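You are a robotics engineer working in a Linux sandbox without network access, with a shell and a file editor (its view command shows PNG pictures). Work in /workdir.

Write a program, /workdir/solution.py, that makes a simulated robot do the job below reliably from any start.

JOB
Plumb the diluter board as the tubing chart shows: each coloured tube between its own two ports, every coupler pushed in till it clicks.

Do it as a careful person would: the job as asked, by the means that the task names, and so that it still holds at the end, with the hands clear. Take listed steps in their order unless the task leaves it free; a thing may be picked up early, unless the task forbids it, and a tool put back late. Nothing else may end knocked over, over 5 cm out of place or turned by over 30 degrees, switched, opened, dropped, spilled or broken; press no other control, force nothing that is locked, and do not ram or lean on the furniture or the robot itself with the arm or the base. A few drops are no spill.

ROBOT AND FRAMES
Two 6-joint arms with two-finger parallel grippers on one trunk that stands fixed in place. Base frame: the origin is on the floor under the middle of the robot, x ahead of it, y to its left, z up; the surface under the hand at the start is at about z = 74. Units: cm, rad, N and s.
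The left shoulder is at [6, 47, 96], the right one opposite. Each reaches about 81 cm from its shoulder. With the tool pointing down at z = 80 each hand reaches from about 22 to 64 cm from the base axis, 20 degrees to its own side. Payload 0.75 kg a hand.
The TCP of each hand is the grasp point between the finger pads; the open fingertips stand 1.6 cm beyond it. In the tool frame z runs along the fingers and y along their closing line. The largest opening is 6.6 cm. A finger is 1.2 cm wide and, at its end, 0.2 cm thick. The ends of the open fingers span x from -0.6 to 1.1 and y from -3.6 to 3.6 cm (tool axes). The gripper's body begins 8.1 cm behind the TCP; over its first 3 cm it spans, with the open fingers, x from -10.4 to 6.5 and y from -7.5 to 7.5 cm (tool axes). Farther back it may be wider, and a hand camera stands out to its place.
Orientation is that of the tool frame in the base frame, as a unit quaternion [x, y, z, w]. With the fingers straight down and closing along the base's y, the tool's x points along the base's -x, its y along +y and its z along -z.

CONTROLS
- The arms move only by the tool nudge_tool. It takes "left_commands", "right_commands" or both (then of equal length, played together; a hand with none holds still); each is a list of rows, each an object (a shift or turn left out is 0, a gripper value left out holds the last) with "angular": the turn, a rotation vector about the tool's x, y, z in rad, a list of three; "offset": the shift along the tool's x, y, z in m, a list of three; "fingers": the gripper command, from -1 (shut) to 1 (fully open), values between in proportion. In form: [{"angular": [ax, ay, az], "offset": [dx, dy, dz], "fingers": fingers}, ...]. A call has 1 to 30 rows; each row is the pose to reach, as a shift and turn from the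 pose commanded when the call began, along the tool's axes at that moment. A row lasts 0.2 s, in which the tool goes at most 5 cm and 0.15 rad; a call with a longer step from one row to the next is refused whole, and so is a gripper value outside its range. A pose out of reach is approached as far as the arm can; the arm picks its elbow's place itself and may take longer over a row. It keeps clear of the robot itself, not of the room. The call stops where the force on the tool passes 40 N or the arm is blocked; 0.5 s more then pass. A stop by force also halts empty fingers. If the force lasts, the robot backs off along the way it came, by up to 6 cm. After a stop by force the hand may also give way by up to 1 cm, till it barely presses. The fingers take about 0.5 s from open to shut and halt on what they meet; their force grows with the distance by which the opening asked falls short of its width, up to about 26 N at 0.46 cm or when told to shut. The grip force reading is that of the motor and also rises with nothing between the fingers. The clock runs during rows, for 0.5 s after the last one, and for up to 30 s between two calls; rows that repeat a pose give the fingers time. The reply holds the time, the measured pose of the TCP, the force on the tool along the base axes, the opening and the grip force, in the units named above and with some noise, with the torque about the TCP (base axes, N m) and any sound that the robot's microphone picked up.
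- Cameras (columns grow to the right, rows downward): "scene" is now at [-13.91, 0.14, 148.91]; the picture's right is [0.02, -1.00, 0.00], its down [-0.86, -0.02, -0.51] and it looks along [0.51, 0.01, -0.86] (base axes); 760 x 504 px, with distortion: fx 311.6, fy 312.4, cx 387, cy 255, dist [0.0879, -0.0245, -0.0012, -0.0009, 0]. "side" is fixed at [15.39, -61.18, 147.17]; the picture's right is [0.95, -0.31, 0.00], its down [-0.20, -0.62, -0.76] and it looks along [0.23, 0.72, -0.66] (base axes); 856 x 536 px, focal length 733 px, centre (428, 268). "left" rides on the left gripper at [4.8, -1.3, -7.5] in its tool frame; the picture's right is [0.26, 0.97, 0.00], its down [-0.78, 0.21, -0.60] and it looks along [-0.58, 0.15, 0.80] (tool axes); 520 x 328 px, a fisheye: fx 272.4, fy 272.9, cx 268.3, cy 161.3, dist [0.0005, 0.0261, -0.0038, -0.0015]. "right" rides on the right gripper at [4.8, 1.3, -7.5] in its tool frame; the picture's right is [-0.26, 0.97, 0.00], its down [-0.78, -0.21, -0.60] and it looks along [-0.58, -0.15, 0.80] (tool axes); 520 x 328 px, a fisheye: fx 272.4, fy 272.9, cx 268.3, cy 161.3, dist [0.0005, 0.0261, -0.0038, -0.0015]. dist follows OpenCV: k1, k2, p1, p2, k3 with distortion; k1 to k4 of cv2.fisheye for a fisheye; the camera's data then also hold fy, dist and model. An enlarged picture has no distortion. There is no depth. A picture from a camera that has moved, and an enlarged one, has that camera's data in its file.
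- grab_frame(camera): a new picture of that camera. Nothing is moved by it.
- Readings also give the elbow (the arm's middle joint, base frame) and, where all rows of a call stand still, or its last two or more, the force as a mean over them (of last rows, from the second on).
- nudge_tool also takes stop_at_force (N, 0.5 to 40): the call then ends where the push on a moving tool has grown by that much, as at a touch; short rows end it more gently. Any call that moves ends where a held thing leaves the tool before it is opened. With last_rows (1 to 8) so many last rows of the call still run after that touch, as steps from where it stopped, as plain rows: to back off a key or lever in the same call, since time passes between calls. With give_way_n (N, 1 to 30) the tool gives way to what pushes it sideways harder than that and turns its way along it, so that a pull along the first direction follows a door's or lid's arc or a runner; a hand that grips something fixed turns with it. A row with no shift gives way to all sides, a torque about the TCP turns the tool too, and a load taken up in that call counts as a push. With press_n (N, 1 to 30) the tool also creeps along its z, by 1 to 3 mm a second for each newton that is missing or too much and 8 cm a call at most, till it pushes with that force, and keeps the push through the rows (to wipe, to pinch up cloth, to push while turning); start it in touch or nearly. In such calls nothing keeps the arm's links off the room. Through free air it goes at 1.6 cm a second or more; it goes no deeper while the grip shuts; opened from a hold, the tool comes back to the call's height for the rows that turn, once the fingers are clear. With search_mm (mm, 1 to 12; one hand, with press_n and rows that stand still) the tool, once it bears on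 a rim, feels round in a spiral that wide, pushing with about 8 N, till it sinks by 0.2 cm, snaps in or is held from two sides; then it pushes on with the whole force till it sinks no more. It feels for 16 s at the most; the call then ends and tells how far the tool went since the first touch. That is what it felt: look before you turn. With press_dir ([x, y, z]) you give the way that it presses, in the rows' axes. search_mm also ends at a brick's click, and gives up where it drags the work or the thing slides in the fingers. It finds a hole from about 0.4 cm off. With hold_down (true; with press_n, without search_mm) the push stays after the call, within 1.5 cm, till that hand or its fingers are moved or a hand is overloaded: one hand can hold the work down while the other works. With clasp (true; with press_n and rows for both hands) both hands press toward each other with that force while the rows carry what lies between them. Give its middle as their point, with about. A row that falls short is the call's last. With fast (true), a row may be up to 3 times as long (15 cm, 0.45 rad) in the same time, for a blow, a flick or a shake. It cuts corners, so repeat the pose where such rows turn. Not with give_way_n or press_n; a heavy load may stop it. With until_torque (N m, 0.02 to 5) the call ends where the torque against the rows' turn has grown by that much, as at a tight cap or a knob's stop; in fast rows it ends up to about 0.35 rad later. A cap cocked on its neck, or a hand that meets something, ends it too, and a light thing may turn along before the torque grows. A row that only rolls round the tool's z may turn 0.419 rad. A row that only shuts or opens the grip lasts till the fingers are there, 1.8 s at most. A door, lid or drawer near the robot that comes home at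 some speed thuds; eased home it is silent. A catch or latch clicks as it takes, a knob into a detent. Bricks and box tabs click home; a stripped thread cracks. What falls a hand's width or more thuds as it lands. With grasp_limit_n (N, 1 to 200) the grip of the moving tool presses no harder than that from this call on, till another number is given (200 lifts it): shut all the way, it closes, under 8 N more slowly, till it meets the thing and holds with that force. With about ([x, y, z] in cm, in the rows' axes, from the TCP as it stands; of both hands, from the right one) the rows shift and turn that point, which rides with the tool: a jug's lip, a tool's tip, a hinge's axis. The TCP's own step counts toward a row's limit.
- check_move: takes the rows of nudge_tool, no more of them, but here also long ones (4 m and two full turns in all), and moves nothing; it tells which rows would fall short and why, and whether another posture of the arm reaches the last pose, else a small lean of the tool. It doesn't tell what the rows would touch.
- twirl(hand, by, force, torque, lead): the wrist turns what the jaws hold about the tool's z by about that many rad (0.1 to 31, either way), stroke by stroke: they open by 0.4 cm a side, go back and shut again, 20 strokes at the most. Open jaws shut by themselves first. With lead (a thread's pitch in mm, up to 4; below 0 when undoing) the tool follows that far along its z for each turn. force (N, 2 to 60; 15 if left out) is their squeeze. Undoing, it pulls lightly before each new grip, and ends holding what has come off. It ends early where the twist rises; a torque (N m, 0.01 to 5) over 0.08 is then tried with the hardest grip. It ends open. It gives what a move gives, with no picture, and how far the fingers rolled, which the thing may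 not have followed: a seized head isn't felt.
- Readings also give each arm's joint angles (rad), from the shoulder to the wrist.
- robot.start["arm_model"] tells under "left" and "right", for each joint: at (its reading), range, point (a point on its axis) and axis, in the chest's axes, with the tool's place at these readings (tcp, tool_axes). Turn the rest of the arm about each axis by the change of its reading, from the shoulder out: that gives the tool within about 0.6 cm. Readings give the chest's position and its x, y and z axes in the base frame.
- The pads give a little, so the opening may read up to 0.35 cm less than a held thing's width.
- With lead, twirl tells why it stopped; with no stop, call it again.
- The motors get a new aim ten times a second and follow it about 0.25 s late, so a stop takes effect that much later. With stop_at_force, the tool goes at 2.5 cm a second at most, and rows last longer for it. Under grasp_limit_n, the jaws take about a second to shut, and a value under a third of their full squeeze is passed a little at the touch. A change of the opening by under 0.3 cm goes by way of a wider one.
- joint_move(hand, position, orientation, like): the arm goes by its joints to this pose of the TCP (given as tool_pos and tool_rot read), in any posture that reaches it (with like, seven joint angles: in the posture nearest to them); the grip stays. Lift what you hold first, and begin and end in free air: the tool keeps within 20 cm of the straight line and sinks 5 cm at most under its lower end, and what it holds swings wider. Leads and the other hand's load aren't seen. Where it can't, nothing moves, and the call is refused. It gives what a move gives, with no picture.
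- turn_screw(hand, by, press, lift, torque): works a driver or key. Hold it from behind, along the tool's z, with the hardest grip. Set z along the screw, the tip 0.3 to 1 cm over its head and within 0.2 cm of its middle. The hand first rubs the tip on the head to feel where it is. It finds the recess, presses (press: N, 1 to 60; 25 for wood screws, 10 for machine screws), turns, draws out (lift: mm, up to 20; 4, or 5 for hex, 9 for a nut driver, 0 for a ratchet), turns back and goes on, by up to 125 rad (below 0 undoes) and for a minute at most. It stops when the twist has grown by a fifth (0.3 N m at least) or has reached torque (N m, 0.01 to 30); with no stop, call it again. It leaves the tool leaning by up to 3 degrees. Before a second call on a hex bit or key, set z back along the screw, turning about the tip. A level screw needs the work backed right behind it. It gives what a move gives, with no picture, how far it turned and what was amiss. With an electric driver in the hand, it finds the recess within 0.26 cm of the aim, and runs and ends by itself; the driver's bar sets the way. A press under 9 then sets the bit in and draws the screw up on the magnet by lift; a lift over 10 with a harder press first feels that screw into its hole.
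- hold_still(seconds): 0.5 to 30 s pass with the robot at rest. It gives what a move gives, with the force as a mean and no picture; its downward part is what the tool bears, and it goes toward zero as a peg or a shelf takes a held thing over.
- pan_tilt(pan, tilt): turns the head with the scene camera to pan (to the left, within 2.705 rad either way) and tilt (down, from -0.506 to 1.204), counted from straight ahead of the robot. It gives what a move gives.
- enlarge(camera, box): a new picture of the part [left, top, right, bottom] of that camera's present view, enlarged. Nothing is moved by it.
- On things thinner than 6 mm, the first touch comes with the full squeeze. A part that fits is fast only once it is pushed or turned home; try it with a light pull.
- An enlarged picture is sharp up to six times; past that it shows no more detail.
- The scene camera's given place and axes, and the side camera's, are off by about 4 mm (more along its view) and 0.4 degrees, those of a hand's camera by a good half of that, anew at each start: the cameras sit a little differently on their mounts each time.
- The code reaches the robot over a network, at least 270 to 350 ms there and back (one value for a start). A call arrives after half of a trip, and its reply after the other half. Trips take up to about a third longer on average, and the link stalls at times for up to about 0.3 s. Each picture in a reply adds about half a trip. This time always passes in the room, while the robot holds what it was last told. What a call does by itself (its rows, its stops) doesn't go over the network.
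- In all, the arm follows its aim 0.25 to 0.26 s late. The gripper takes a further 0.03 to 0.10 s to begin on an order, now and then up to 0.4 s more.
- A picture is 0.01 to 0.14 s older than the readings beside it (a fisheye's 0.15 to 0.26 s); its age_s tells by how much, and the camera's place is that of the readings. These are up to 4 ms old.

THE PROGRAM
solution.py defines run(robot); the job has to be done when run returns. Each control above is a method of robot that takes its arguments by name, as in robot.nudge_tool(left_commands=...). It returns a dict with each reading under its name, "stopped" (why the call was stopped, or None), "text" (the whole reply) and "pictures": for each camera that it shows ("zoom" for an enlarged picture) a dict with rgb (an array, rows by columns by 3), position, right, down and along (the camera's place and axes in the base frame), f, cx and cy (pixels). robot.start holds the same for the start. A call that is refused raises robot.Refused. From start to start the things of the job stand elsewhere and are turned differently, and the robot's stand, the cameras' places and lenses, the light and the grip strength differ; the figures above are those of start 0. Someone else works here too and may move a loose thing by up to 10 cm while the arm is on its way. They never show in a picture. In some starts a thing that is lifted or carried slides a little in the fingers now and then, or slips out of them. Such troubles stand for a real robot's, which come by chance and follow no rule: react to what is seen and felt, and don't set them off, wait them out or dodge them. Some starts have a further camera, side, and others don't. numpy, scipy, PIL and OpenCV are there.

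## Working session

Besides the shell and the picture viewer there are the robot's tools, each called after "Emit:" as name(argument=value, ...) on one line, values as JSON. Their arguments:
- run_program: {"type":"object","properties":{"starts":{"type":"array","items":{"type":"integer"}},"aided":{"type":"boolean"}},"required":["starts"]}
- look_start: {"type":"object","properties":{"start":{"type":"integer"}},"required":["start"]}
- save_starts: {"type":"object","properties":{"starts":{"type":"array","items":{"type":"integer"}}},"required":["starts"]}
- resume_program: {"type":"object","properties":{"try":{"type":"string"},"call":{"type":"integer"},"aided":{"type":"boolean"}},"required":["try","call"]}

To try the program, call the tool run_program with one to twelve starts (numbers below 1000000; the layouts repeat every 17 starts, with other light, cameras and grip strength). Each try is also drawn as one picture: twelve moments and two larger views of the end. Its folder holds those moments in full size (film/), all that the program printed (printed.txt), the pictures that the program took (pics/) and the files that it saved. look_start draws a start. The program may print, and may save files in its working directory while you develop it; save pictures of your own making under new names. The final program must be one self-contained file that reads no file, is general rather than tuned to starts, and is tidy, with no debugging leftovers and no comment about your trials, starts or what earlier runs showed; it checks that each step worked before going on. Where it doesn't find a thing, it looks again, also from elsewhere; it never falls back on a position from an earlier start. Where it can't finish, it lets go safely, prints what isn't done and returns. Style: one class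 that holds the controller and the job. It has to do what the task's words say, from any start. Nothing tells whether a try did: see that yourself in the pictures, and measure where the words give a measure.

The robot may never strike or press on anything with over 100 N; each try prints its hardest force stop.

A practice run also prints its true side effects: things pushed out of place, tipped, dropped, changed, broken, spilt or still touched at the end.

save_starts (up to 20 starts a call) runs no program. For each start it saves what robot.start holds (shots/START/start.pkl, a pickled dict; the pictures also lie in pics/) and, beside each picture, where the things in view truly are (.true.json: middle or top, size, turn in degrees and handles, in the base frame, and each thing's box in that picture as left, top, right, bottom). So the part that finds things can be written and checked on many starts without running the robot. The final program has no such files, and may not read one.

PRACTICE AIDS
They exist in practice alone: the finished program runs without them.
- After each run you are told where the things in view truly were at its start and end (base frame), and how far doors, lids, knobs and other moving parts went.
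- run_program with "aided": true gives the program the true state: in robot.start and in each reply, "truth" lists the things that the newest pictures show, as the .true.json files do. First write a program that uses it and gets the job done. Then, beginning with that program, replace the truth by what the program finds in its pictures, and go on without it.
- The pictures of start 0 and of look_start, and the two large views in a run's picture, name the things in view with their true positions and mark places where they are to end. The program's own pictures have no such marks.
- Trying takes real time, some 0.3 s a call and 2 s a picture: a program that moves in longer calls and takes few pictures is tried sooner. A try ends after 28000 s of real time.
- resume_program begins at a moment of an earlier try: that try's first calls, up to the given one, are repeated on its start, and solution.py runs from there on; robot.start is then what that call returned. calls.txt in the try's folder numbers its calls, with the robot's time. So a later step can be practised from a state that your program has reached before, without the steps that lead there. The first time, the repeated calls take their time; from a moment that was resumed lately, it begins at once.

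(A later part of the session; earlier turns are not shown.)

```bash
cd /workdir && cat dev/build.sh && wc -l src/*.py && cat src/d_job.py
```

```text
#!/bin/bash
# build.sh [extra]  -> dev build;  build.sh final -> clean build
cd /workdir
if [ "$1" = final ]; then cat src/*.py > solution.py; else cat src/*.py dev/tail.py $1 > solution.py; fi
python -m py_compile solution.py && wc -l solution.py
  197 src/a_geom.py
  544 src/b_vision.py
  177 src/c_plan.py
  949 src/d_job.py
 1867 total


# ---------------------------------------------------------------- the job

TIMINGS = ((0.05, 0.55, 0.35, 1.0), (0.05, 0.95, 0.05, 0.95), (0.45, 1.0, 0.0, 0.6))
SHIFT_ANGLES = np.radians([52, 70, 90, 115])
SHIFT_COST, STUCK_COST = 2.5, 25.0
BACK_ROW_COST = 5.0             # for a first coupler there: the other may get stuck on the board
BLOCKED_FORCE = 12.0            # N, upward on a hand that has landed on something
TRIES_PER_TUBE = (11, 16, 20)   # after the first, second and last round of the tubes


class Plumber:
    """Finds the board, the chart and the tubes, and plugs the couplers in one at a time.

    Places are those that the scene camera sees; drift is what each arm's readings add to them.
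    A held coupler is given in the tool frame.
    """

    def __init__(self, robot):
        self.robot = robot
        self.readings = dict(robot.start)
        self.lenses = robot.start["pictures"]
        self.drift = {hand: np.zeros(3) for hand in SIDE}
        self.command = dict.fromkeys(SIDE)
        self.lead = {hand: np.zeros(6) for hand in SIDE}
        self.trim = {hand: np.zeros(6) for hand in SIDE}
        self.mount = {hand: inverse(self.tool(hand)) @ camera_pose(self.lenses[hand])
                      for hand in SIDE}
        self.cast = {}
        self.head = None
        self.board = None
        self.chart = {}
        self.chart_pose = None
        self.seated = {}
        self.loose = {colour: [] for colour in COLOURS}
        self.lying = {colour: np.zeros((0, 3)) for colour in COLOURS}
        self.length = dict.fromkeys(COLOURS, 24.0)
        self.held = None
        self.clicked = False
        self.failures = []
        self.phantoms = {colour: [] for colour in COLOURS}
        self.shifts = dict.fromkeys(COLOURS, 0)
        self.stalls = dict.fromkeys(COLOURS, 0)

    # ------------------------------------------------------------ moving

    def call(self, control, **arguments):
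        reply = getattr(self.robot, control)(**arguments)
        self.readings.update(reply)
        self.clicked |= "snap" in reply["text"]
        return reply

    def tool(self, hand):
        return pose_of(self.readings[f"{hand}_tool_pos"] - self.drift[hand],
                       Rotation.from_quat(self.readings[f"{hand}_tool_rot"]).as_matrix())

    def opening(self, hand):
        return self.readings[f"{hand}_grip_width"]

    def blocked(self, hand):
        return self.readings[f"{hand}_contact_force"][2] > BLOCKED_FORCE

    def joints(self, hand, pose):
        return joints_for(hand, shifted(pose, self.drift[hand]))

    def take_over(self, hand):
        """Command the arm to where it is, so that the relative moves that follow add up truly."""
        joints = self.joints(hand, self.tool(hand))
        pose = self.command[hand] = tool_at(hand, joints - sag(hand, joints))
        with contextlib.suppress(self.robot.Refused):
            self.call("joint_move", hand=hand, position=list(pose[:3, 3]),
                      orientation=list(Rotation.from_matrix(pose[:3, :3]).as_quat()),
                      like=list(self.readings[f"{hand}_joint angles"]))

    def drive(self, hand, targets, opening=None, loads=0):
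        """Take the joints through the targets, each led by its lag. False if the arm was stopped.

        loads, one for each target, lead the joints further so that the tool bears on something."""
        aims = []
        for before, target in zip([self.joints(hand, self.tool(hand)), *targets], targets):
            self.lead[hand] = np.where(np.abs(target - before) > 8e-4,
                                       np.sign(target - before) * PLAY, self.lead[hand])
            aims.append(target + self.lead[hand] + self.trim[hand] - sag(hand, target))
        poses = [tool_at(hand, aim) for aim in np.add(aims, loads)]
        while poses:
            if self.command[hand] is None:
                self.take_over(hand)
            poses = [pose for start, end in itertools.pairwise([self.command[hand], *poses])
                     for pose in straight(start, end, 4.8, 0.12)]
            steps = list(itertools.takewhile(
                lambda step: np.linalg.norm(rotvec_of(step)) < 2.0,
                [inverse(self.command[hand]) @ pose for pose in poses[:30]]))
            rows = [{"offset": list(step[:3, 3] / 100), "angular": list(rotvec_of(step))}
                    for step in steps]
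            if opening is not None:
                rows[0]["fingers"] = opening / 3.3 - 1
            try:
                reply = self.call("nudge_tool", **{f"{hand}_commands": rows})
            except self.robot.Refused:
                return False
            self.command[hand], poses = poses[len(rows) - 1], poses[len(rows):]
            if reply["stopped"] or "out of reach" in reply["text"]:
                self.command[hand] = None
            if reply["stopped"]:
                return False
        return True

    def follow(self, hand, path, opening=None):
        """A long move, with time to settle at its end. False if it was stopped."""
        self.trim[hand] = np.zeros(6)
        return self.drive(hand, [self.joints(hand, pose) for pose in [*path, path[-1]]], opening)

    def slide(self, hand, shift):
        """A short, straight move. False if it was stopped."""
        path = straight(self.tool(hand), shifted(self.tool(hand), shift), 1.2)
        return self.drive(hand, [self.joints(hand, pose) for pose in path])

    def miss(self, hand, goal, onward):
        """How far the tool is from the goal; the way in which it will go on counts little."""
        offset = self.tool(hand)[:3, 3] - goal[:3, 3]
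        return distance(offset, 0.6 * (offset @ onward) * onward)

    def ease(self, hand, goal, onward, within, opening=None):
        """Bring the tool to within this distance of the goal. False if it can't get there.

        Each joint runs up to the goal the way in which it will go on, so that its friction is
        the same every time, and what is left over is made up for in the next run-up."""
        path = straight(self.tool(hand), shifted(goal, -0.5 * onward), 1.2)
        if self.strain(hand, [*path, goal], slack=0.09) == np.inf:
            return False
        target = self.joints(hand, goal)
        step = self.joints(hand, shifted(goal, 0.5 * onward)) - target
        run_up = np.copysign(np.maximum(np.abs(step), 0.004), step)
        way = [self.joints(hand, pose) for pose in path[:-1]]
        for _ in range(4):
            way += [target - share * run_up for share in (1, 1, 0.65, 0.3, 0, 0)]
            if not self.drive(hand, way, opening):
                return False
            if self.blocked(hand) or self.command[hand] is None:
                break
            left, way = target - self.joints(hand, self.tool(hand)), []
            self.trim[hand] = np.clip(self.trim[hand] + 0.65 * left, -MOST_TRIM, MOST_TRIM)
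            if self.miss(hand, goal, onward) < within:
                break
        return self.miss(hand, goal, onward) < 1.0

    def push(self, hand, shift, forces):
        """Shift the held coupler, then make its tip bear with each of these forces in turn."""
        tool = self.tool(hand)
        targets = [self.joints(hand, pose) for pose in straight(tool, shifted(tool, shift), 0.2)]
        loads = yielding(hand, targets[-1], self.held[0] + TIP * self.held[1],
                         [np.zeros(3)] * len(targets) + list(forces))
        return self.drive(hand, targets + targets[-1:] * len(forces), loads=loads)

    def grip(self, hand, opening):
        self.call("nudge_tool", **{f"{hand}_commands": [{"fingers": opening / 3.3 - 1}]})

    def travel(self, hand, goal, opening=WIDE_OPENING):
        """Take the empty hand to a pose by its joints, over whatever is in the way."""
        first, last = self.joints(hand, self.tool(hand)), self.joints(hand, goal)
        count = int(np.abs(last - first).max() / 0.09) + 12
        shares = np.linspace(0, 1, count)[1:, None]
        tubes, ways = self.arches(), []
        for hop, wait in ((0, 0), (0.15, 0), (0.2, 0.15), (0.35, 0.2), (0.5, 0.25)):
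            joints = first + (last - first) * ramp(shares, wait, 1 - wait)
            joints[:, 1:2] -= hop * ramp(np.minimum(shares, 1 - shares), 0, 0.25)
            path = [shifted(tool_at(hand, row), -self.drift[hand]) for row in joints]
            crowding = self.crowding(hand, path[1:-1], opening, tubes, room=2.0)
            ways.append((min(crowding, 100 - 2 * hop) + hop, path))
            if crowding == 0:
                break
        return self.follow(hand, min(ways, key=lambda way: way[0])[1], opening)

    def park(self, hand):
        """Take the hand out of the scene camera's view of the table."""
        goal = pose_of([28, 45 * SIDE[hand], 102], axes(-UP, level(np.pi)))
        for _ in range(3):
            if distance(self.tool(hand)[:3, 3], goal[:3, 3]) < 5 or self.travel(hand, goal):
                break
            self.slide(hand, 4 * UP)
        self.command[hand] = None

    # ------------------------------------------------------------ looking

    def look(self, camera, place, points):
        """An enlarged picture of these points by a camera that is now at this place."""
        lens = self.lenses[camera]
        local = unit(carry(inverse(place), points))
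        off_axis = np.arccos(local[:, 2:])
        radius = off_axis if lens.get("model") == "fisheye" else np.tan(off_axis)
        pixels = unit(local[:, :2] + 1e-9) * radius * lens["f"] + [lens["cx"], lens["cy"]]
        size = np.array(lens["rgb"].shape[1::-1])
        low = np.clip(pixels.min(axis=0), 0, size - 60)
        high = np.clip(pixels.max(axis=0), low + 60, size)
        shot = self.call("enlarge", camera=camera,
                         box=[int(edge) for edge in (*low, *high)])["pictures"]["zoom"]
        picture = develop(shot, place, self.cast.get(camera))
        self.cast[camera] = picture["cast"]
        return picture

    def hand_look(self, hand, points, margin):
        """A picture of these points by the hand's camera, and a mask of the fingers in it."""
        place = self.tool(hand) @ self.mount[hand]
        corners = np.array([(x, y, 0) for x in (-1, 1) for y in (-1, 1)]) @ place[:3, :3].T
        around = np.reshape(points, (-1, 1, 3)) + margin * corners
        picture = self.look(hand, place, around.reshape(-1, 3))
        return picture, finger_cover(picture, self.tool(hand), self.opening(hand))

    def aim_head(self, pan, tilt):
        self.call("pan_tilt", pan=pan, tilt=tilt)
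        self.head = camera_pose(self.call("grab_frame", camera="scene")["pictures"]["scene"])

    def scene_look(self, frame, xs, ys, zs):
        return self.look("scene", self.head, carry(frame, list(itertools.product(xs, ys, zs))))

    def overview(self):
        return self.scene_look(self.board, (-31, 24), (-42, 31), [TABLE_Z])

    def find_board_and_chart(self):
        for pan, tilt in ((0, 0.85), (0.15, 0.75), (-0.15, 0.95), (0, 0.7)):
            self.cast.pop("scene", None)
            self.aim_head(pan, tilt)
            board, match = find_board(self.scene_look(np.eye(4), (28, 72), (-40, 40), [TABLE_Z]))
            if match > 0.3:
                chart = read_chart(self.scene_look(board, [17], (-32, 32), (70, 104)), board)
                if chart:
                    self.board, (self.chart, self.chart_pose) = board, chart
                    return True
        return False

    def port(self, name, z=PORT_Z):
        return carry(self.board, [*PORTS[name], z])

    def calibrate(self, hand):
        """Set the hand's camera by its fingers, and the arm's drift by two rings on the board."""
        rings = [self.port(name) for name, (_, y) in PORTS.items() if y * SIDE[hand] > 15]
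        middle = np.mean(rings, axis=0)
        toward = heading_of(middle - shoulder(hand))
        fingers_seen = False
        for height, ahead, swing in ((7, 1.5, 0), (9, -1, 0.4), (9, 3, -0.4),
                                     (13, 0, 0), (11, -2, -0.8)):
            self.travel(hand, pose_of(middle + height * UP + ahead * level(toward + swing),
                                      axes(-UP, -level(toward + swing))), 3.6)
            if not fingers_seen:
                tool = self.tool(hand)
                picture, _ = self.hand_look(hand, carry(tool, [0, 0, 0.5]), 4.0)
                shift, on_edge = fit_fingers(picture, tool, self.opening(hand))
                fingers_seen = on_edge > 0.6
                self.mount[hand] = shifted(self.mount[hand], -shift * fingers_seen)
            picture, hidden = self.hand_look(hand, rings, 5.0)
            guess, _ = climb(
                lambda trials: sum(ring_scores(picture, ring + trials) for ring in rings),
                scattered([4, 4, 3], 20000), np.full(3, 0.15))
            fits = [fit_port(picture, ring + guess, 0.6, hidden) for ring in rings]
            if fingers_seen and all(fits):
                self.drift[hand] += np.mean([fit[0] for fit in fits], axis=0) - middle
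                return True
        return False

    def anchor(self, colour):
        """The centre of this tube's coupler that is already plugged in, or None."""
        ports = [name for name in self.chart[colour] if name in self.seated]
        return self.port(ports[0], SEATED_Z) if ports else None

    def open_ports(self, colour):
        return [name for name in self.chart[colour] if name not in self.seated]

    def on_board(self, points, margin=0.2):
        """Whether these points are over the board, or behind it."""
        x, y, _ = np.moveaxis(carry(inverse(self.board), points), -1, 0)
        return (x > -PLATE_X - margin) & (np.abs(y) < PLATE_Y + margin)

    def search_field(self, picture, colour):
        """A mask of where this tube can be; the chart is left out where it shows that colour."""
        areas = (OVERHANG if colour in HUES else TABLE_TOP), BACK_AREA
        table = [carry(self.board, list(itertools.product(*area, [TABLE_Z]))) for area in areas]
        printed = [(CHART_LEAN * height, y, TABLE_Z + height) for y in (-CHART_Y, CHART_Y)
                   for height in (4 if colour in HUES else 0, CHART_HEIGHT)]
        return cover(picture, table) * (1 - cover(picture, [carry(self.chart_pose, printed)]))

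    def spot(self, picture, colour, hidden=0):
        """What looks like a coupler of this colour in a picture of the table: (coupler, score)."""
        depth = distance(at_height(picture, np.array(picture["shade"].shape[::-1]) / 2, 76),
                         picture["eye"])
        like = likeness(picture, colour, depth) * (1 - hidden) * self.search_field(picture, colour)
< truncated lines 297-661 >
...      for more in (0, 1):
            picture, hidden = self.hand_look(hand, coupler[0] - 0.3 * coupler[1],
                                             2.9 + reach + more)
            centre, axis, match, on_edge = fit_coupler(picture, colour, *coupler, reach + more,
                                                       lean + 0.3 * more, hidden)
            if match > 0.25 and on_edge > 0.5 and match + on_edge > 1.05:
                return centre, axis
        return None

    def approach(self, colour, plan):
        """Bring a hand over the coupler, planning anew if it isn't as thought.

        Returns the plans that were begun, and the coupler as the hand sees it or None."""
        begun = []
        for leeway, lean in ((2, 0.25), (3, 0.3), (5, 0.5)):
            if plan["cost"] == np.inf:
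                break
            begun.append(plan)
            hand, expected = plan["hand"], moved(plan["start"], plan["held"])
            self.park(next(other for other in SIDE if other != hand))
            seen = (self.travel(hand, backed_off(plan["start"], 6))
                    and self.find_coupler(hand, colour, plan, expected, 2.5, 0.55))
            if not seen:
                self.phantoms[colour].append(expected[0])
                break
            centre, axis = seen
            offset = distance(centre, expected[0])
            if by_its_arch(plan) or (offset < leeway and angle_between(axis, expected[1]) < lean):
                return begun, seen
            centre = expected[0] if offset < 2 else centre
            axis = axis if abs(axis[2]) > 0.2 else unit(axis * [1, 1, 0])
            z = max(floor_under(self.board, centre) + resting_height(axis), centre[2] - 1)
            self.loose[colour] = [(np.array([*centre[:2], z]), axis)] + [
                other for other in self.loose[colour] if distance(other[0], expected[0]) > 1]
            plan = self.plan(colour)
        return begun, None

    def regrasp(self, hand, plan, centre, axis):
        """The planned grasp, moved onto this coupler and turned with it as far as the arm can."""
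        held = plan["held"]
        place, planned = moved(plan["start"], held)
        for share in (0, 0.35, 0.7, 1):
            aim = unit(axis + share * (planned - axis))
            inward = axes(aim, plan["start"][:3, 2])[:, 0]
            grasp = grasp_pose(centre - neck_of(held) * axis, aim, inward,
                               angle_between(held[1], UP), held[0][1])
            if self.strain(hand, [grasp], slack=0.04) + self.crowding(
                    hand, [shifted(grasp, place - centre + 0.3 * UP)], PICK_OPENING, []) < np.inf:
                break
        return grasp

    def straddle(self, hand, colour, plan, coupler, beyond):
        """Set the open fingers round the coupler, taking it to be farther than it looks by beyond.

        Returns the coupler as last seen, or None."""
        for back in (2.2, 0, 0, 0):
            grasp = self.regrasp(hand, plan, *self.farther(hand, coupler, beyond))
            onward = grasp[:3, 3] - backed_off(grasp, 1)[:3, 3]
            if self.miss(hand, grasp, onward) < 0.18:
                break
            if not self.ease(hand, backed_off(grasp, back), onward, 0.12 + 0.15 * back,
                             PICK_OPENING):
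                return coupler if self.miss(hand, grasp, onward) < 0.4 else None
            coupler = self.find_coupler(hand, colour, plan, coupler, 0.5 + 0.2 * back, 0.2)
            if not coupler:
                break
        return coupler

    def farther(self, hand, coupler, beyond):
        eye = (self.tool(hand) @ self.mount[hand])[:3, 3]
        return coupler[0] + beyond * unit(coupler[0] - eye), coupler[1]

    def pick(self, hand, colour, plan, coupler):
        """Close the fingers on the coupler as the plan has it. True if they hold it.

        A dark coupler's shadow can make it look too near, so a second try reaches farther,
        unless the fingers have already landed on something."""
        for beyond in np.add((0, 1.0), 0.7 * by_its_arch(plan)):
            coupler = self.straddle(hand, colour, plan, coupler, beyond)
            if not coupler:
                break
            landed = self.blocked(hand)
            self.grip(hand, 0)
            centre, axis = moved(inverse(self.tool(hand)), self.farther(hand, coupler, beyond))
            self.held = centre * [1, 0, 1], unit(axis * [1, 0, 1])
            if self.holding(hand):
                self.draw_out(hand)
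                return True
            self.grip(hand, PICK_OPENING)
            if landed:
                break
        return False

    def draw_out(self, hand):
        """If the held coupler stands in a port, pull it straight up: its catch may have taken."""
        centre, axis = moved(self.tool(hand), self.held)
        nearest = min(distance(centre, self.port(name, SEATED_Z)) for name in PORTS)
        if axis[2] < -0.9 and nearest < 2.5:
            self.push(hand, -axis, [-force * axis for force in (6, 12, 18, 24, 24)])

    def holding(self, hand):
        """Whether the fingers are as far apart as what they should hold is thick."""
        neck = neck_of(self.held)
        least, most = 0.95 if neck < NECK - 1 else 0.15, 1.6 if neck < NECK + 2 else 0.7
        return least < self.opening(hand) < most

    def sight_port(self, hand, colour, port, reach, neighbours=()):
        """Measure the held coupler and the port in one picture.

        Returns whether the coupler was seen in the fingers, and (port, its normal) or None."""
        tool = self.tool(hand)
        centre, axis = moved(tool, self.held)
        picture, hidden = self.hand_look(hand, [centre - 0.8 * axis, port], 1.6 + 0.7 * reach)
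        for slip, lean in ((0.6, 0.25), (1.5, 0.7)):
            *seen, match, on_edge = fit_coupler(picture, colour, centre, axis, slip, lean, hidden,
                                                tool[:3, 1])
            if match > 0.25 and on_edge > 0.7:
                self.held = moved(inverse(tool), seen)
                break
        hidden = np.maximum(hidden, coupler_cover(picture, *moved(tool, self.held)))
        return (self.holding(hand) and match + on_edge > 1.0,
                fit_port(picture, port, reach, hidden, neighbours))

    def tip(self, hand):
        return carry(self.tool(hand), self.held[0] + TIP * self.held[1])

    def find_port(self, hand, colour, name):
        """Find the port from above, from a few places if need be: (port, its normal), or None."""
        frame = axes(UP, self.tool(hand)[:3, 2])
        neighbours = [self.port(other) for other in PORTS if other not in (name, *self.seated)]
        for step in ((-1.5, 0, 0), (-0.8, 1.2, 0.3), (-0.5, -2.4, 0), (-1.5, 1.2, 0), None):
            in_hand, port = self.sight_port(hand, colour, self.port(name), 3.0, neighbours)
            if in_hand and port:
                return port
            if not (step and self.holding(hand) and self.slide(hand, frame @ step)):
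                return None

    def line_up(self, hand, colour, name, port, normal):
        """Bring the stem just over the hole and square to it: (port, its normal), or None."""
        misses = 0
        for height in (1.2, 0.6, 0.6, 0.6, 0.6, 0.6):
            tool = self.tool(hand)
            rotation = turn(swing_onto(tool[:3, :3] @ self.held[1], -normal)) @ tool[:3, :3]
            goal = pose_of(port - rotation @ (self.held[0] + TIP * self.held[1]), rotation)
            final = posed(self.held, self.port(name, SEATED_Z), -UP, rotation[:, 2])
            if (misses > 1 or self.crowding(hand, [final], HELD_WIDTH, []) == np.inf
                    or not self.ease(hand, shifted(goal, height * normal), -normal,
                                     0.06 if height < 1 else 0.25)):
                return None
            in_hand, seen = self.sight_port(hand, colour, port, 0.6 + misses)
            if not (in_hand and seen):
                misses += 1
                continue
            port, normal = seen
            above = self.tip(hand) - port
            if (above @ normal < 0.9 and np.linalg.norm(np.cross(above, normal)) < 0.08
                    and angle_between(self.tool(hand)[:3, :3] @ self.held[1], -normal) < 0.04):
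                break
        return seen if in_hand else None

    def push_home(self, hand, port, normal):
        """Push the stem, now in the hole, home until it clicks, rocking it if need be."""
        round_about = np.tile(circle(1, 8), (2, 1))
        for force, rock in ((16, 0), (18, 6), (23, 9)):
            left = 1.2 + (self.tip(hand) - port) @ normal
            forces = [-normal * force * share for share in (0.3, 0.6, 1, 1)]
            if rock:
                forces += [*(rock * round_about - force * normal), -force * normal]
            if self.clicked or not self.push(hand, -normal * np.clip(left, 0, 0.9), forces):
                return

    def plug(self, hand, colour, name):
        """Set the held coupler, now near its port, into the hole and push it home."""
        self.clicked = False
        seen, veer = self.find_port(hand, colour, name), np.zeros(3)
        for _ in range(5):
            seen = seen and self.line_up(hand, colour, name, *seen)
            if not seen:
                return False
            port, normal = seen
            above = (self.tip(hand) - port) @ normal
            self.push(hand, -normal * (above + 0.5) - veer, [-2 * normal] * 2)
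            in_hand, seen_now = self.sight_port(hand, colour, port, 0.5)
            port, _ = seen_now or seen
            astray = np.cross(normal, np.cross(self.tip(hand) - port, normal))
            veer += np.clip(0.4 * astray, -0.15, 0.15)
            if in_hand and (port - self.tip(hand)) @ normal > 0.25:
                self.push_home(hand, port, normal)
            if self.clicked:
                self.seated[name] = colour
                self.push(hand, np.zeros(3), [np.zeros(3)])
                return True
            self.push(hand, 0.3 * normal, [6 * normal] * 2)
            self.slide(hand, normal * max(0, 1.0 - (self.tip(hand) - port) @ normal))
            in_hand, seen_now = self.sight_port(hand, colour, port, 0.8)
            seen = in_hand and (seen_now or seen)
        return False

    def deliver(self, hand, colour, other):
        """Carry the held coupler to a port and plug it in. True if it clicked home."""
        options = self.deliveries(hand, colour, self.tool(hand), self.held, other)
        plan = self.best_option(colour, options)
        if plan["cost"] < np.inf:
            if self.follow(hand, plan["path"]) and self.plug(hand, colour, plan["port"]):
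                self.loose[colour] = [plan["other end"]]
                return True
            self.failures.append(plan["final"])
        return False

    def put_down(self, hand, colour, other):
        """Put the held coupler where it can well be taken again, or else on the table below."""
        start = self.tool(hand)
        places = self.resting_places(colour, carry(start, self.held[0]), other)
        places = [(min(cost, 40), coupler) for cost, coupler in places]
        plan = self.best_option(colour, self.set_downs(hand, colour, start, self.held, places))
        if plan["cost"] < np.inf:
            self.follow(hand, plan["path"] + straight(plan["path"][-1], plan["final"], 0.7))
            self.failures.append(plan["final"])
        self.shifts[colour] += 1

    def let_go(self, hand):
        self.grip(hand, PICK_OPENING)
        self.slide(hand, UP - 4 * self.tool(hand)[:3, 2])

    def handle(self, colour, plan, coupler):
        """Pick the coupler up and do with it as planned. True if the fingers had it to the end."""
        hand, other = plan["hand"], self.other_end(colour, coupler, self.loose[colour])
        picked = self.pick(hand, colour, plan, coupler)
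        plugged = picked and plan["port"] and self.deliver(hand, colour, other)
        if plugged:
            self.shifts[colour] = self.stalls[colour] = 0
        elif picked and self.holding(hand):
            self.put_down(hand, colour, other)
        kept = plugged or (picked and self.holding(hand))
        self.let_go(hand)
        return kept

    def advance(self, colour, plan):
        """Take a coupler of this colour, and plug it in or put it in a better place."""
        self.stalls[colour] += 1
        plans, coupler = self.approach(colour, plan)
        if not (coupler and self.handle(colour, plans[-1], coupler)):
            self.failures += [begun["start"] for begun in plans]
        for hand in SIDE:
            self.park(hand)

    # ------------------------------------------------------------ the whole job

    def plumb(self, tries, limit):
        """Plug the tubes in, those with the farthest ports first, up to limit tries for each."""
        rank = {colour: -sum(PORTS[name][0] for name in self.chart[colour]) for colour in COLOURS}
        while True:
            self.survey()
            left = [colour for colour in COLOURS
                    if self.open_ports(colour) and tries[colour] < limit]
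            if not left:
                return
            due = ([colour for colour in left if self.anchor(colour) is not None]
                   or [colour for colour in left if rank[colour] == min(map(rank.get, left))])
            plans = {colour: self.plan_plugging(colour, self.loose[colour]) for colour in due}
            colour = min(due, key=lambda colour: plans[colour]["cost"])
            tries[colour] += 1
            plan = self.plan(colour, plans[colour])
            stuck = self.stalls[colour] % 3 == 2 or plan["cost"] > STUCK_COST
            if stuck and self.loose[colour] and self.anchor(colour) is not None:
                freeing = self.plan_shifting(colour, self.find_arch(colour))
                plan = freeing if freeing["cost"] < np.inf else plan
            if plan["cost"] == np.inf:
                plan = self.search(colour)
                tries[colour] += 2 * (plan["cost"] == np.inf)
            self.advance(colour, plan)

    def run(self):
        for hand in SIDE:
            self.park(hand)
        if not self.find_board_and_chart():
            print("Nothing done: the board or its chart wasn't found.")
            return
        for hand in SIDE:
            self.calibrate(hand)
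            self.park(hand)
        tries = dict.fromkeys(COLOURS, 0)
        for limit in TRIES_PER_TUBE:
            try:
                self.plumb(tries, limit)
            except (ValueError, cv2.error, self.robot.Refused) as trouble:
                print(f"A step broke off: {trouble}")
                for hand in SIDE:
                    self.let_go(hand)
                    self.park(hand)
        missing = [name for name in PORTS if name not in self.seated]
        if missing:
            print("Not plugged in: " + ", ".join(missing))
        else:
            print("All ten couplers clicked home.")


def run(robot):
    Plumber(robot).run()
```

```bash
cd /workdir && sed -n 295,665p src/d_job.py
```

```text
        upright = [upright_coupler(picture, like, self.port(name, SEATED_Z + 0.7))
                   for name in PORTS if name not in self.seated]
        found = [(coupler, match + 0.1 + end_score(picture, like, *coupler))
                 for coupler, match in upright if match > 0.6]
        if colour == "black":
            dark_parts = [carry(self.board, [*place, z] + circle(1.1, 12))
                          for place in (*PORT_XY, KNOB) for z in (PORT_Z, 79)]
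            like = like * (1 - cover(picture, dark_parts))
        found += [resting_coupler(picture, like, self.board, pixel, self.anchor(colour))
                  for pixel in thick_spots(like, 0.7 * picture["f"] / depth, 12)]
        if self.anchor(colour) is not None:
            plugged = self.anchor(colour) - picture["eye"]
            found = [(coupler, match) for coupler, match in found if distance(plugged, 0)
                     * angle_between(coupler[0] - picture["eye"], plugged) > 3]
        return [(coupler, match - 0.15 * self.on_board(coupler[0])) for coupler, match in found]

    def believe(self, colour, sightings):
        """Take the likeliest of these sightings for the tube's loose couplers."""
        def credit(sighting):
            (centre, _), match = sighting
            return match - 0.2 * sum(distance(centre, place) < 3 for place in self.phantoms[colour])

        anchor, kept = self.anchor(colour), []
        for coupler, match in sorted(sightings, key=credit, reverse=True):
            ends = [centre for (centre, _), _ in kept] + ([] if anchor is None else [anchor])
            if match > 0.4 and len(ends) < 2 and all(
                    4 < distance(coupler[0], end) < LONGEST_TUBE for end in ends):
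                kept.append((coupler, match))
        self.loose[colour] = [coupler for coupler, _ in kept]
        if len(kept) == 2 and min(match for _, match in kept) > 0.47:
            span = distance(*(centre for centre, _ in self.loose[colour]))
            self.length[colour] = max(self.length[colour], span)

    def survey(self):
        """Check the plugged couplers, and find the loose ones, in a fresh overview."""
        picture = self.overview()
        for name, colour in list(self.seated.items()):
            seat = self.port(name, SEATED_Z)
            barrel = project(picture, seat + 0.9 * UP + scattered([0.4, 0.4, 0.6], 100))
            like = likeness(picture, colour, distance(seat, picture["eye"]))
            if sample(like, barrel[None]).mean() < 0.05:
                del self.seated[name]
        for colour in COLOURS:
            self.lying[colour] = np.zeros((0, 3))
            self.believe(colour, self.spot(picture, colour) if self.open_ports(colour) else [])

    def fly_over(self, hand, x, y):
        """Set the hand's camera high over this place in the board's frame. True if it is there."""
        middle = carry(self.board, [x, y, TABLE_Z])
        toward = level(heading_of(middle - shoulder(hand)))
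        for tilt in (0.3, 0.15, 0):
            pose = pose_of(middle + 22 * UP - 4 * toward, axes(-UP - tilt * toward, -toward))
            if self.strain(hand, [pose]) < np.inf:
                return self.travel(hand, pose, 6.6)
        return False

    def find_arch(self, colour):
        """The course of a tube from its port to its loose end, seen from afar and from above."""
        curve = arch((self.anchor(colour), -UP), self.loose[colour][0], self.length[colour])
        pictures = [self.overview()]
        x, y, _ = carry(inverse(self.board), curve.mean(axis=0))
        hand = "left" if y > -3 else "right"
        if self.fly_over(hand, min(x, -3), y):
            pictures.append(self.hand_look(hand, curve, 7)[0])
        return fit_arch(pictures, colour, curve)

    def search(self, colour):
        """Look over the table for this tube with the hands' cameras, and plan from that."""
        sightings = []
        for hand, ys in (("left", (18, 0)), ("right", (-16, -32))):
            for x, y in itertools.product((-22, -3), ys):
                if self.fly_over(hand, x, y):
                    picture, hidden = self.hand_look(hand, carry(self.board, [x, y, TABLE_Z]), 14)
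                    sightings += self.spot(picture, colour, hidden)
            self.park(hand)
        for _ in range(3):
            self.believe(colour, sightings)
            plan = self.plan(colour)
            if plan["cost"] < np.inf:
                break
            sightings = [(coupler, match) for coupler, match in sightings if all(
                distance(coupler[0], centre) > 3 for centre, _ in self.loose[colour])]
        return plan

    # ------------------------------------------------------------ planning

    def strain(self, hand, poses, slack=0.0):
        """A cost for nearness to the joints' limits; infinite where the arm can't follow."""
        joints = np.array([self.joints(hand, pose) for pose in poses])
        margins = np.minimum(joints - JOINTS_LOW, JOINTS_HIGH - joints)
        if margins.min() < -slack or np.abs(np.diff(joints, axis=0)).max(initial=0) > 0.6:
            return np.inf
        return 2 * float(ramp(margins, 0.35, 0).max(axis=0).sum())

    def arches(self, in_hand=None):
        """Points along the tubes that rise from the board, but only a stub of the one in hand."""
        points = [np.zeros((0, 3))]
        for colour, names in self.chart.items():
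            ends = [(self.port(name, SEATED_Z), -UP) for name in names if name in self.seated]
            if len(ends) == 1 and colour != in_hand:
                ends += self.loose[colour][:1]
            if len(ends) == 2:
                points.append(arch(*ends, self.length[colour]))
            elif ends:
                points.append(ends[0][0] + np.outer(np.arange(2.5, 8), UP))
        return np.concatenate(points)

    def crowding(self, hand, poses, opening, tubes, held=None, room=1.0):
        """A cost for the hand's nearness to things; infinite where it would hit a solid one.

        Along a path, as against a few poses on the spot, each touch of a tube adds up."""
        if self.board is None:
            return 0.0 if min(pose[2, 3] for pose in poses) > 92 else np.inf
        body = gripper_points(opening)
        if held is not None:
            body = np.concatenate([body, held[0] + np.outer([0.7, 1.5, TIP + 0.2], held[1])])
        wanted = room * np.clip(0.25 * (1.6 - body[:, 2]), 0.15, 1.5) + (room - 1)
        points = np.array([carry(pose, body) for pose in poses])
        plugs = [(x - 0.8, x + 0.8, y - 0.8, y + 0.8, SEATED_Z + TIP + 0.3)
                 for x, y in (PORTS[name] for name in self.seated)]
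        gaps = solid_gaps(carry(inverse(self.board), points), np.array([*BOARD_PARTS, *plugs]))
        gaps = np.minimum(gaps, chart_gaps(carry(inverse(self.chart_pose), points)))
        deck = ((points + self.drift[hand])[..., ::2] - [DECK_X, DECK_Z]).max(axis=-1).min()
        if gaps.min() < 0 or deck < -1:
            return np.inf
        cost = 4 * float(ramp(gaps / wanted, 1, 0).max() + 2 * ramp(deck, room, -1))
        if len(tubes):
            near = gripper_tree(opening).query([carry(inverse(pose), tubes) for pose in poses],
                                               distance_upper_bound=3)[0]
            stiffness = 0.4 + ramp(tubes[:, 2], 86, 81)
            touches = (ramp(near, 0.8 + 0.7 * room, 0.5) * stiffness).sum(axis=1)
            cost += float(touches.max() + 0.7 * touches.sum() * (len(poses) > 4))
        return cost

    def snagging(self, colour, grasp):
        """A cost for other tubes that the fingers would meet or catch in this grasp."""
        others = carry(inverse(grasp), np.concatenate(
            [points for other, points in self.lying.items() if other != colour]))
        if not len(others):
            return 0.0
        near = min(gripper_tree(width).query(others)[0].min()
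                   for width in (HELD_WIDTH, PICK_OPENING))
        return 9 * float(ramp(near, 0.9, 0.2))

    def distrust(self, pose):
        """A cost that grows each time that picking or plugging fails in about this pose."""
        return 2.5 * sum(distance(failed[:3, 3], pose[:3, 3]) < 2
                         and angle_between(failed[:3, 2], pose[:3, 2]) < 0.3
                         for failed in self.failures) ** 2

    def stranding(self, end):
        """A cost for leaving a tube's end at this place: too near the board or the table's edge."""
        x, y, _ = carry(inverse(self.board), end)
        return 8 * ramp(x, -14, -8) + 4 * ramp(x, -24, -29) + 4 * ramp(abs(y), 20, 27)

    def grasps(self, hand, colour, coupler, angles, neck=0.0):
        """The ways in which this hand can take the coupler, the cheapest first: (cost, grasp)."""
        centre, axis = coupler
        anchor, tubes = self.anchor(colour), self.arches(colour)
        if anchor is not None:
            own = arch((anchor, -UP), coupler, self.length[colour])
            tubes = np.concatenate([tubes, own[:-5 - 8 * (neck > NECK)]])
        lying = abs(axis[2]) < 0.25
        rolls = [0, 0.2, -0.2, 0.4, -0.4] if lying else np.radians(np.arange(-120, 121, 15))
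        spare = (0.85 if neck else 0.45) * np.array([0, 1, -1])
        asides = spare if lying and self.on_board(centre, margin=3) else [0]
        found = []
        for angle, roll, aside in itertools.product(angles, rolls, asides):
            inward = turn(axis * roll) @ axes(axis, [1e-3, 0, -1])[:, 0]
            grasp = grasp_pose(centre - neck * axis, axis, inward, angle, aside)
            poses = [backed_off(grasp, back) for back in (0, 2, 4, 6)]
            cost = self.strain(hand, poses) + (40 if lying else 0.8) * roll ** 2 + neck + abs(aside)
            if cost < np.inf:
                cost += self.crowding(hand, poses, PICK_OPENING, tubes)
            if cost < np.inf:
                found.append((cost + self.snagging(colour, grasp) + self.distrust(grasp), grasp))
        return sorted(found, key=lambda item: item[0])

    def pluggings(self, hand, colour, name, held, other_end):
        """The poses in which this hand can have the held coupler seated: (cost, pose)."""
        seat = self.port(name, SEATED_Z)
        tubes = np.concatenate([self.arches(colour),
                                arch((seat, -UP), other_end, self.length[colour])[5:]])
        for heading in np.radians(np.arange(-180, 180, 10)):
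            final = posed(held, seat, -UP, level(heading))
            poses = [final, shifted(final, 2 * UP), shifted(final, (HOVER_Z - SEATED_Z) * UP),
                     shifted(final, UP - 4 * final[:3, 2])]
            cost = self.strain(hand, poses)
            if cost < np.inf:
                backward = abs(wrapped(heading_of(other_end[0] - seat) - heading))
                cost += self.crowding(hand, poses, PICK_OPENING, tubes)
                cost += 4 * ramp(backward, 1.4, np.pi) + self.distrust(final)
            if cost < np.inf:
                yield cost, final

    def routes(self, colour, centre, other, name):
        """Ways for a coupler to go to a port: (cost, detour, how the other end will then be)."""
        anchor, hover = self.anchor(colour), self.port(name, HOVER_Z)
        if anchor is None:
            detours = [[carry(self.board, [front, np.clip(PORTS[name][1] + side, -30, 25), 80.5])]
                       for front in (-14, -22) for side in (-8, 0, 8)]
        else:
            radius = max(9.0, (distance(centre[:2], anchor[:2])
                               + distance(hover[:2], anchor[:2])) / 2)
            halfway = unit(unit((centre - anchor) * [1, 1, 0]) + unit((hover - anchor) * [1, 1, 0]))
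            detours = [[(anchor + sign * radius * halfway) * [1, 1, 0] + HOVER_Z * UP]
                       for sign in (1, -1)]
        for detour in [[], *detours]:
            line = along_line([centre, *detour, hover], 30)
            cost = 0.03 * run_of(line)
            if anchor is None:
                end = trailed(other, line, self.length[colour], STANDOFF)
                second = next(self.port(port) for port in self.chart[colour] if port != name)
                swing = abs(wrapped(heading_of(end - hover) - heading_of(second - hover)))
                cost += self.stranding(end) + 1.5 * swing + BACK_ROW_COST * ("filter" in name)
                yield cost, detour, standing_at(end, hover)
            else:
                closest = np.linalg.norm((line - anchor)[:, :2], axis=1).min()
                cost += 6 * ramp(closest, min(9, distance(hover[:2], anchor[:2])), 2)
                yield cost, detour, (anchor, -UP)

    def deliveries(self, hand, colour, start, held, other):
        """The ways to bring a held coupler over an open port, as options for best_option."""
        centre = carry(start, held[0])
        for name in self.open_ports(colour):
            routes = sorted(self.routes(colour, centre, other, name),
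                            key=lambda route: route[0])[:3]
            for cost, final in self.pluggings(hand, colour, name, held, routes[0][2]):
                hover = self.port(name, HOVER_Z) - 1.8 * level(heading_of(final[:3, 2]))
                twist = 0.7 * tilt_and_yaw(start, final)[1] ** 2
                for route_cost, detour, end in routes:
                    yield {"cost": cost + twist + route_cost, "hand": hand, "start": start,
                           "held": held, "stops": [*detour, hover], "final": final,
                           "port": name, "other end": end}

    def resting_places(self, colour, centre, other):
        """Places where a coupler could be put down: (cost of plugging from there, coupler)."""
        anchor, length = self.anchor(colour), self.length[colour]
        if anchor is None:
            layouts = []
            for x, y in itertools.product((-15, -19, -23), (-31, -25, -18, -13, -8, 8, 13, 18, 22)):
                place = carry(self.board, [x, y, TABLE_Z + BARREL])
                end = trailed(other, [centre, place], length, 1.0)
                x, y, _ = carry(inverse(self.board), end)
                risk = (0.35 * max(0, length - distance(place, other)) + 4 * ramp(x, -12, -8)
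                        + 5 * ramp(x, -26, -31) + 10 * ramp(y, 23, 28) + 5 * ramp(y, -30, -38))
                layouts.append((risk, [(place, unit(place - end)), (end, unit(end - place))]))
        else:
            places = [anchor + STANDOFF * length * level(bearing)
                      for bearing in np.radians(np.arange(0, 360, 20))]
            layouts = [(self.stranding(place), [standing_at(place, anchor)]) for place in places]
        places = [(risk + self.plan_plugging(colour, couplers)["cost"], couplers[0])
                  for risk, couplers in layouts if risk < 5]
        return sorted(places, key=lambda place: place[0])[:8]

    def set_downs(self, hand, colour, start, held, places):
        """The ways to put a held coupler down at these places, as options for best_option.

        A tube that is plugged in at its other end springs back if it is taken far."""
        tubes, per_cm = self.arches(colour), 0.03 if self.anchor(colour) is None else 0.25
        for cost, (centre, axis) in places:
            final = posed(held, centre + 0.4 * UP, axis, -UP)
            poses = [final, backed_off(final, 4)]
            cost += self.strain(hand, poses) + self.crowding(hand, poses, PICK_OPENING, tubes)
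            cost += per_cm * distance(centre, carry(start, held[0]))
            cost += 0.3 * tilt_and_yaw(start, final)[1] ** 2 + self.distrust(final)
            yield {"cost": cost + SHIFT_COST * (1 + 2 * self.shifts[colour]),
                   "hand": hand, "start": start, "held": held, "stops": [centre + 3.5 * UP],
                   "final": final, "port": None}

    def transport(self, option, tubes):
        """The best path that lifts the held coupler and takes it by the stops, and its cost."""
        hand, start, held = option["hand"], option["start"], option["held"]
        centre = carry(start, held[0])
        best = np.inf, None
        for extra, timing in itertools.product((0, 3.5, 8, 12), TIMINGS):
            if best[0] < 0.6 * extra + 0.5:
                break
            lift = max(1.5, (81.0 if self.on_board(centre) else 78.5) + extra - centre[2])
            rise = straight(start, shifted(start, lift * UP), 1.5)
            path = rise + carrying(rise[-1], held[0],
                                   [stop + extra * UP for stop in option["stops"]],
                                   *tilt_and_yaw(start, option["final"]), timing)
            if extra:
                path += straight(path[-1], shifted(path[-1], -extra * UP), 1.5)
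            cost = 0.6 * extra + self.strain(hand, path, slack=0.05)
            if cost < best[0]:
                cost += self.crowding(hand, path[len(rise) - 1::2], HELD_WIDTH, tubes, held)
            if cost < best[0]:
                best = cost, path
        return best

    def best_option(self, colour, options):
        """The cheapest option, with its path; its cost is infinite if none can be carried out."""
        best, tubes = {"cost": np.inf}, self.arches(colour)
        for option in sorted(options, key=lambda option: option["cost"])[:60]:
            if option["cost"] >= best["cost"] - 1.0:
                break
            extra, path = self.transport(option, tubes)
            if option["cost"] + extra < best["cost"]:
                best = dict(option, cost=option["cost"] + extra, path=path)
        return best

    def other_end(self, colour, coupler, couplers):
        """The centre of the tube's other loose coupler, or a guess at it."""
        centre, axis = coupler
        others = [other for other, _ in couplers if distance(other, centre) > 5]
        return others[0] if others else centre - self.length[colour] * level(heading_of(axis))

    def plan_plugging(self, colour, couplers):
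        """The best way to take one of these couplers and plug it in."""
        options = []
        for hand, coupler in itertools.product(SIDE, couplers):
            other = self.other_end(colour, coupler, couplers)
            for cost, grasp in self.grasps(hand, colour, coupler, [GRIP_ANGLE])[:4]:
                options += [dict(option, cost=option["cost"] + cost) for option in self.deliveries(
                    hand, colour, grasp, moved(inverse(grasp), coupler), other)]
        return self.best_option(colour, options)

    def plan_shifting(self, colour, curve=None):
        """The best way to take a loose coupler to where it can be plugged in from.

        Given the tube's course, the fingers take its arch, which is clear of the board's parts."""
        couplers, options = self.loose[colour], []
        for coupler in couplers:
            holds = ([(coupler, 0), (coupler, NECK)] if curve is None
                     else [straightened(curve, index) for index in (13, 15, 17, 19)])
            grasps = [(hand, end, *found) for hand, (end, neck) in itertools.product(SIDE, holds)
                      for found in self.grasps(hand, colour, end, SHIFT_ANGLES, neck)[:8]]
            places = grasps and self.resting_places(colour, coupler[0],
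                                                    self.other_end(colour, coupler, couplers))
            places = [place for place in places if distance(place[1][0], coupler[0]) > 3]
            for hand, end, cost, grasp in grasps:
                options += [dict(option, cost=option["cost"] + cost) for option in self.set_downs(
                    hand, colour, grasp, moved(inverse(grasp), end), places)]
        return self.best_option(colour, options)

    def plan(self, colour, plugging=None):
        """The best next step for this tube: to plug a coupler in, or first to shift one."""
        plans = [plugging or self.plan_plugging(colour, self.loose[colour])]
        if plans[0]["cost"] > 7.5:
            plans.append(self.plan_shifting(colour))
        return min(plans, key=lambda plan: plan["cost"])

    # ------------------------------------------------------------ handling a coupler

    def find_coupler(self, hand, colour, plan, coupler, reach, lean):
        """The coupler near this guess as the hand's camera shows it, or None.

        Where the plan takes the tube by its arch, it is the tube that is looked for."""
        if by_its_arch(plan):
            neck = neck_of(plan["held"])
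            spot = coupler[0] - neck * coupler[1]
            picture, hidden = self.hand_look(hand, spot, 3.5 + reach)
            seen = fit_tube(picture, colour, spot, coupler[1], 1.5 + reach, hidden)
            return seen and (seen[0] + neck * seen[1], seen[1])
        for more in (0, 1):
            picture, hidden = self.hand_look(hand, coupler[0] - 0.3 * coupler[1],
                                             2.9 + reach + more)
            centre, axis, match, on_edge = fit_coupler(picture, colour, *coupler, reach + more,
                                                       lean + 0.3 * more, hidden)
            if match > 0.25 and on_edge > 0.5 and match + on_edge > 1.05:
                return centre, axis
        return None

    def approach(self, colour, plan):
        """Bring a hand over the coupler, planning anew if it isn't as thought.

        Returns the plans that were begun, and the coupler as the hand sees it or None."""
        begun = []
        for leeway, lean in ((2, 0.25), (3, 0.3), (5, 0.5)):
```

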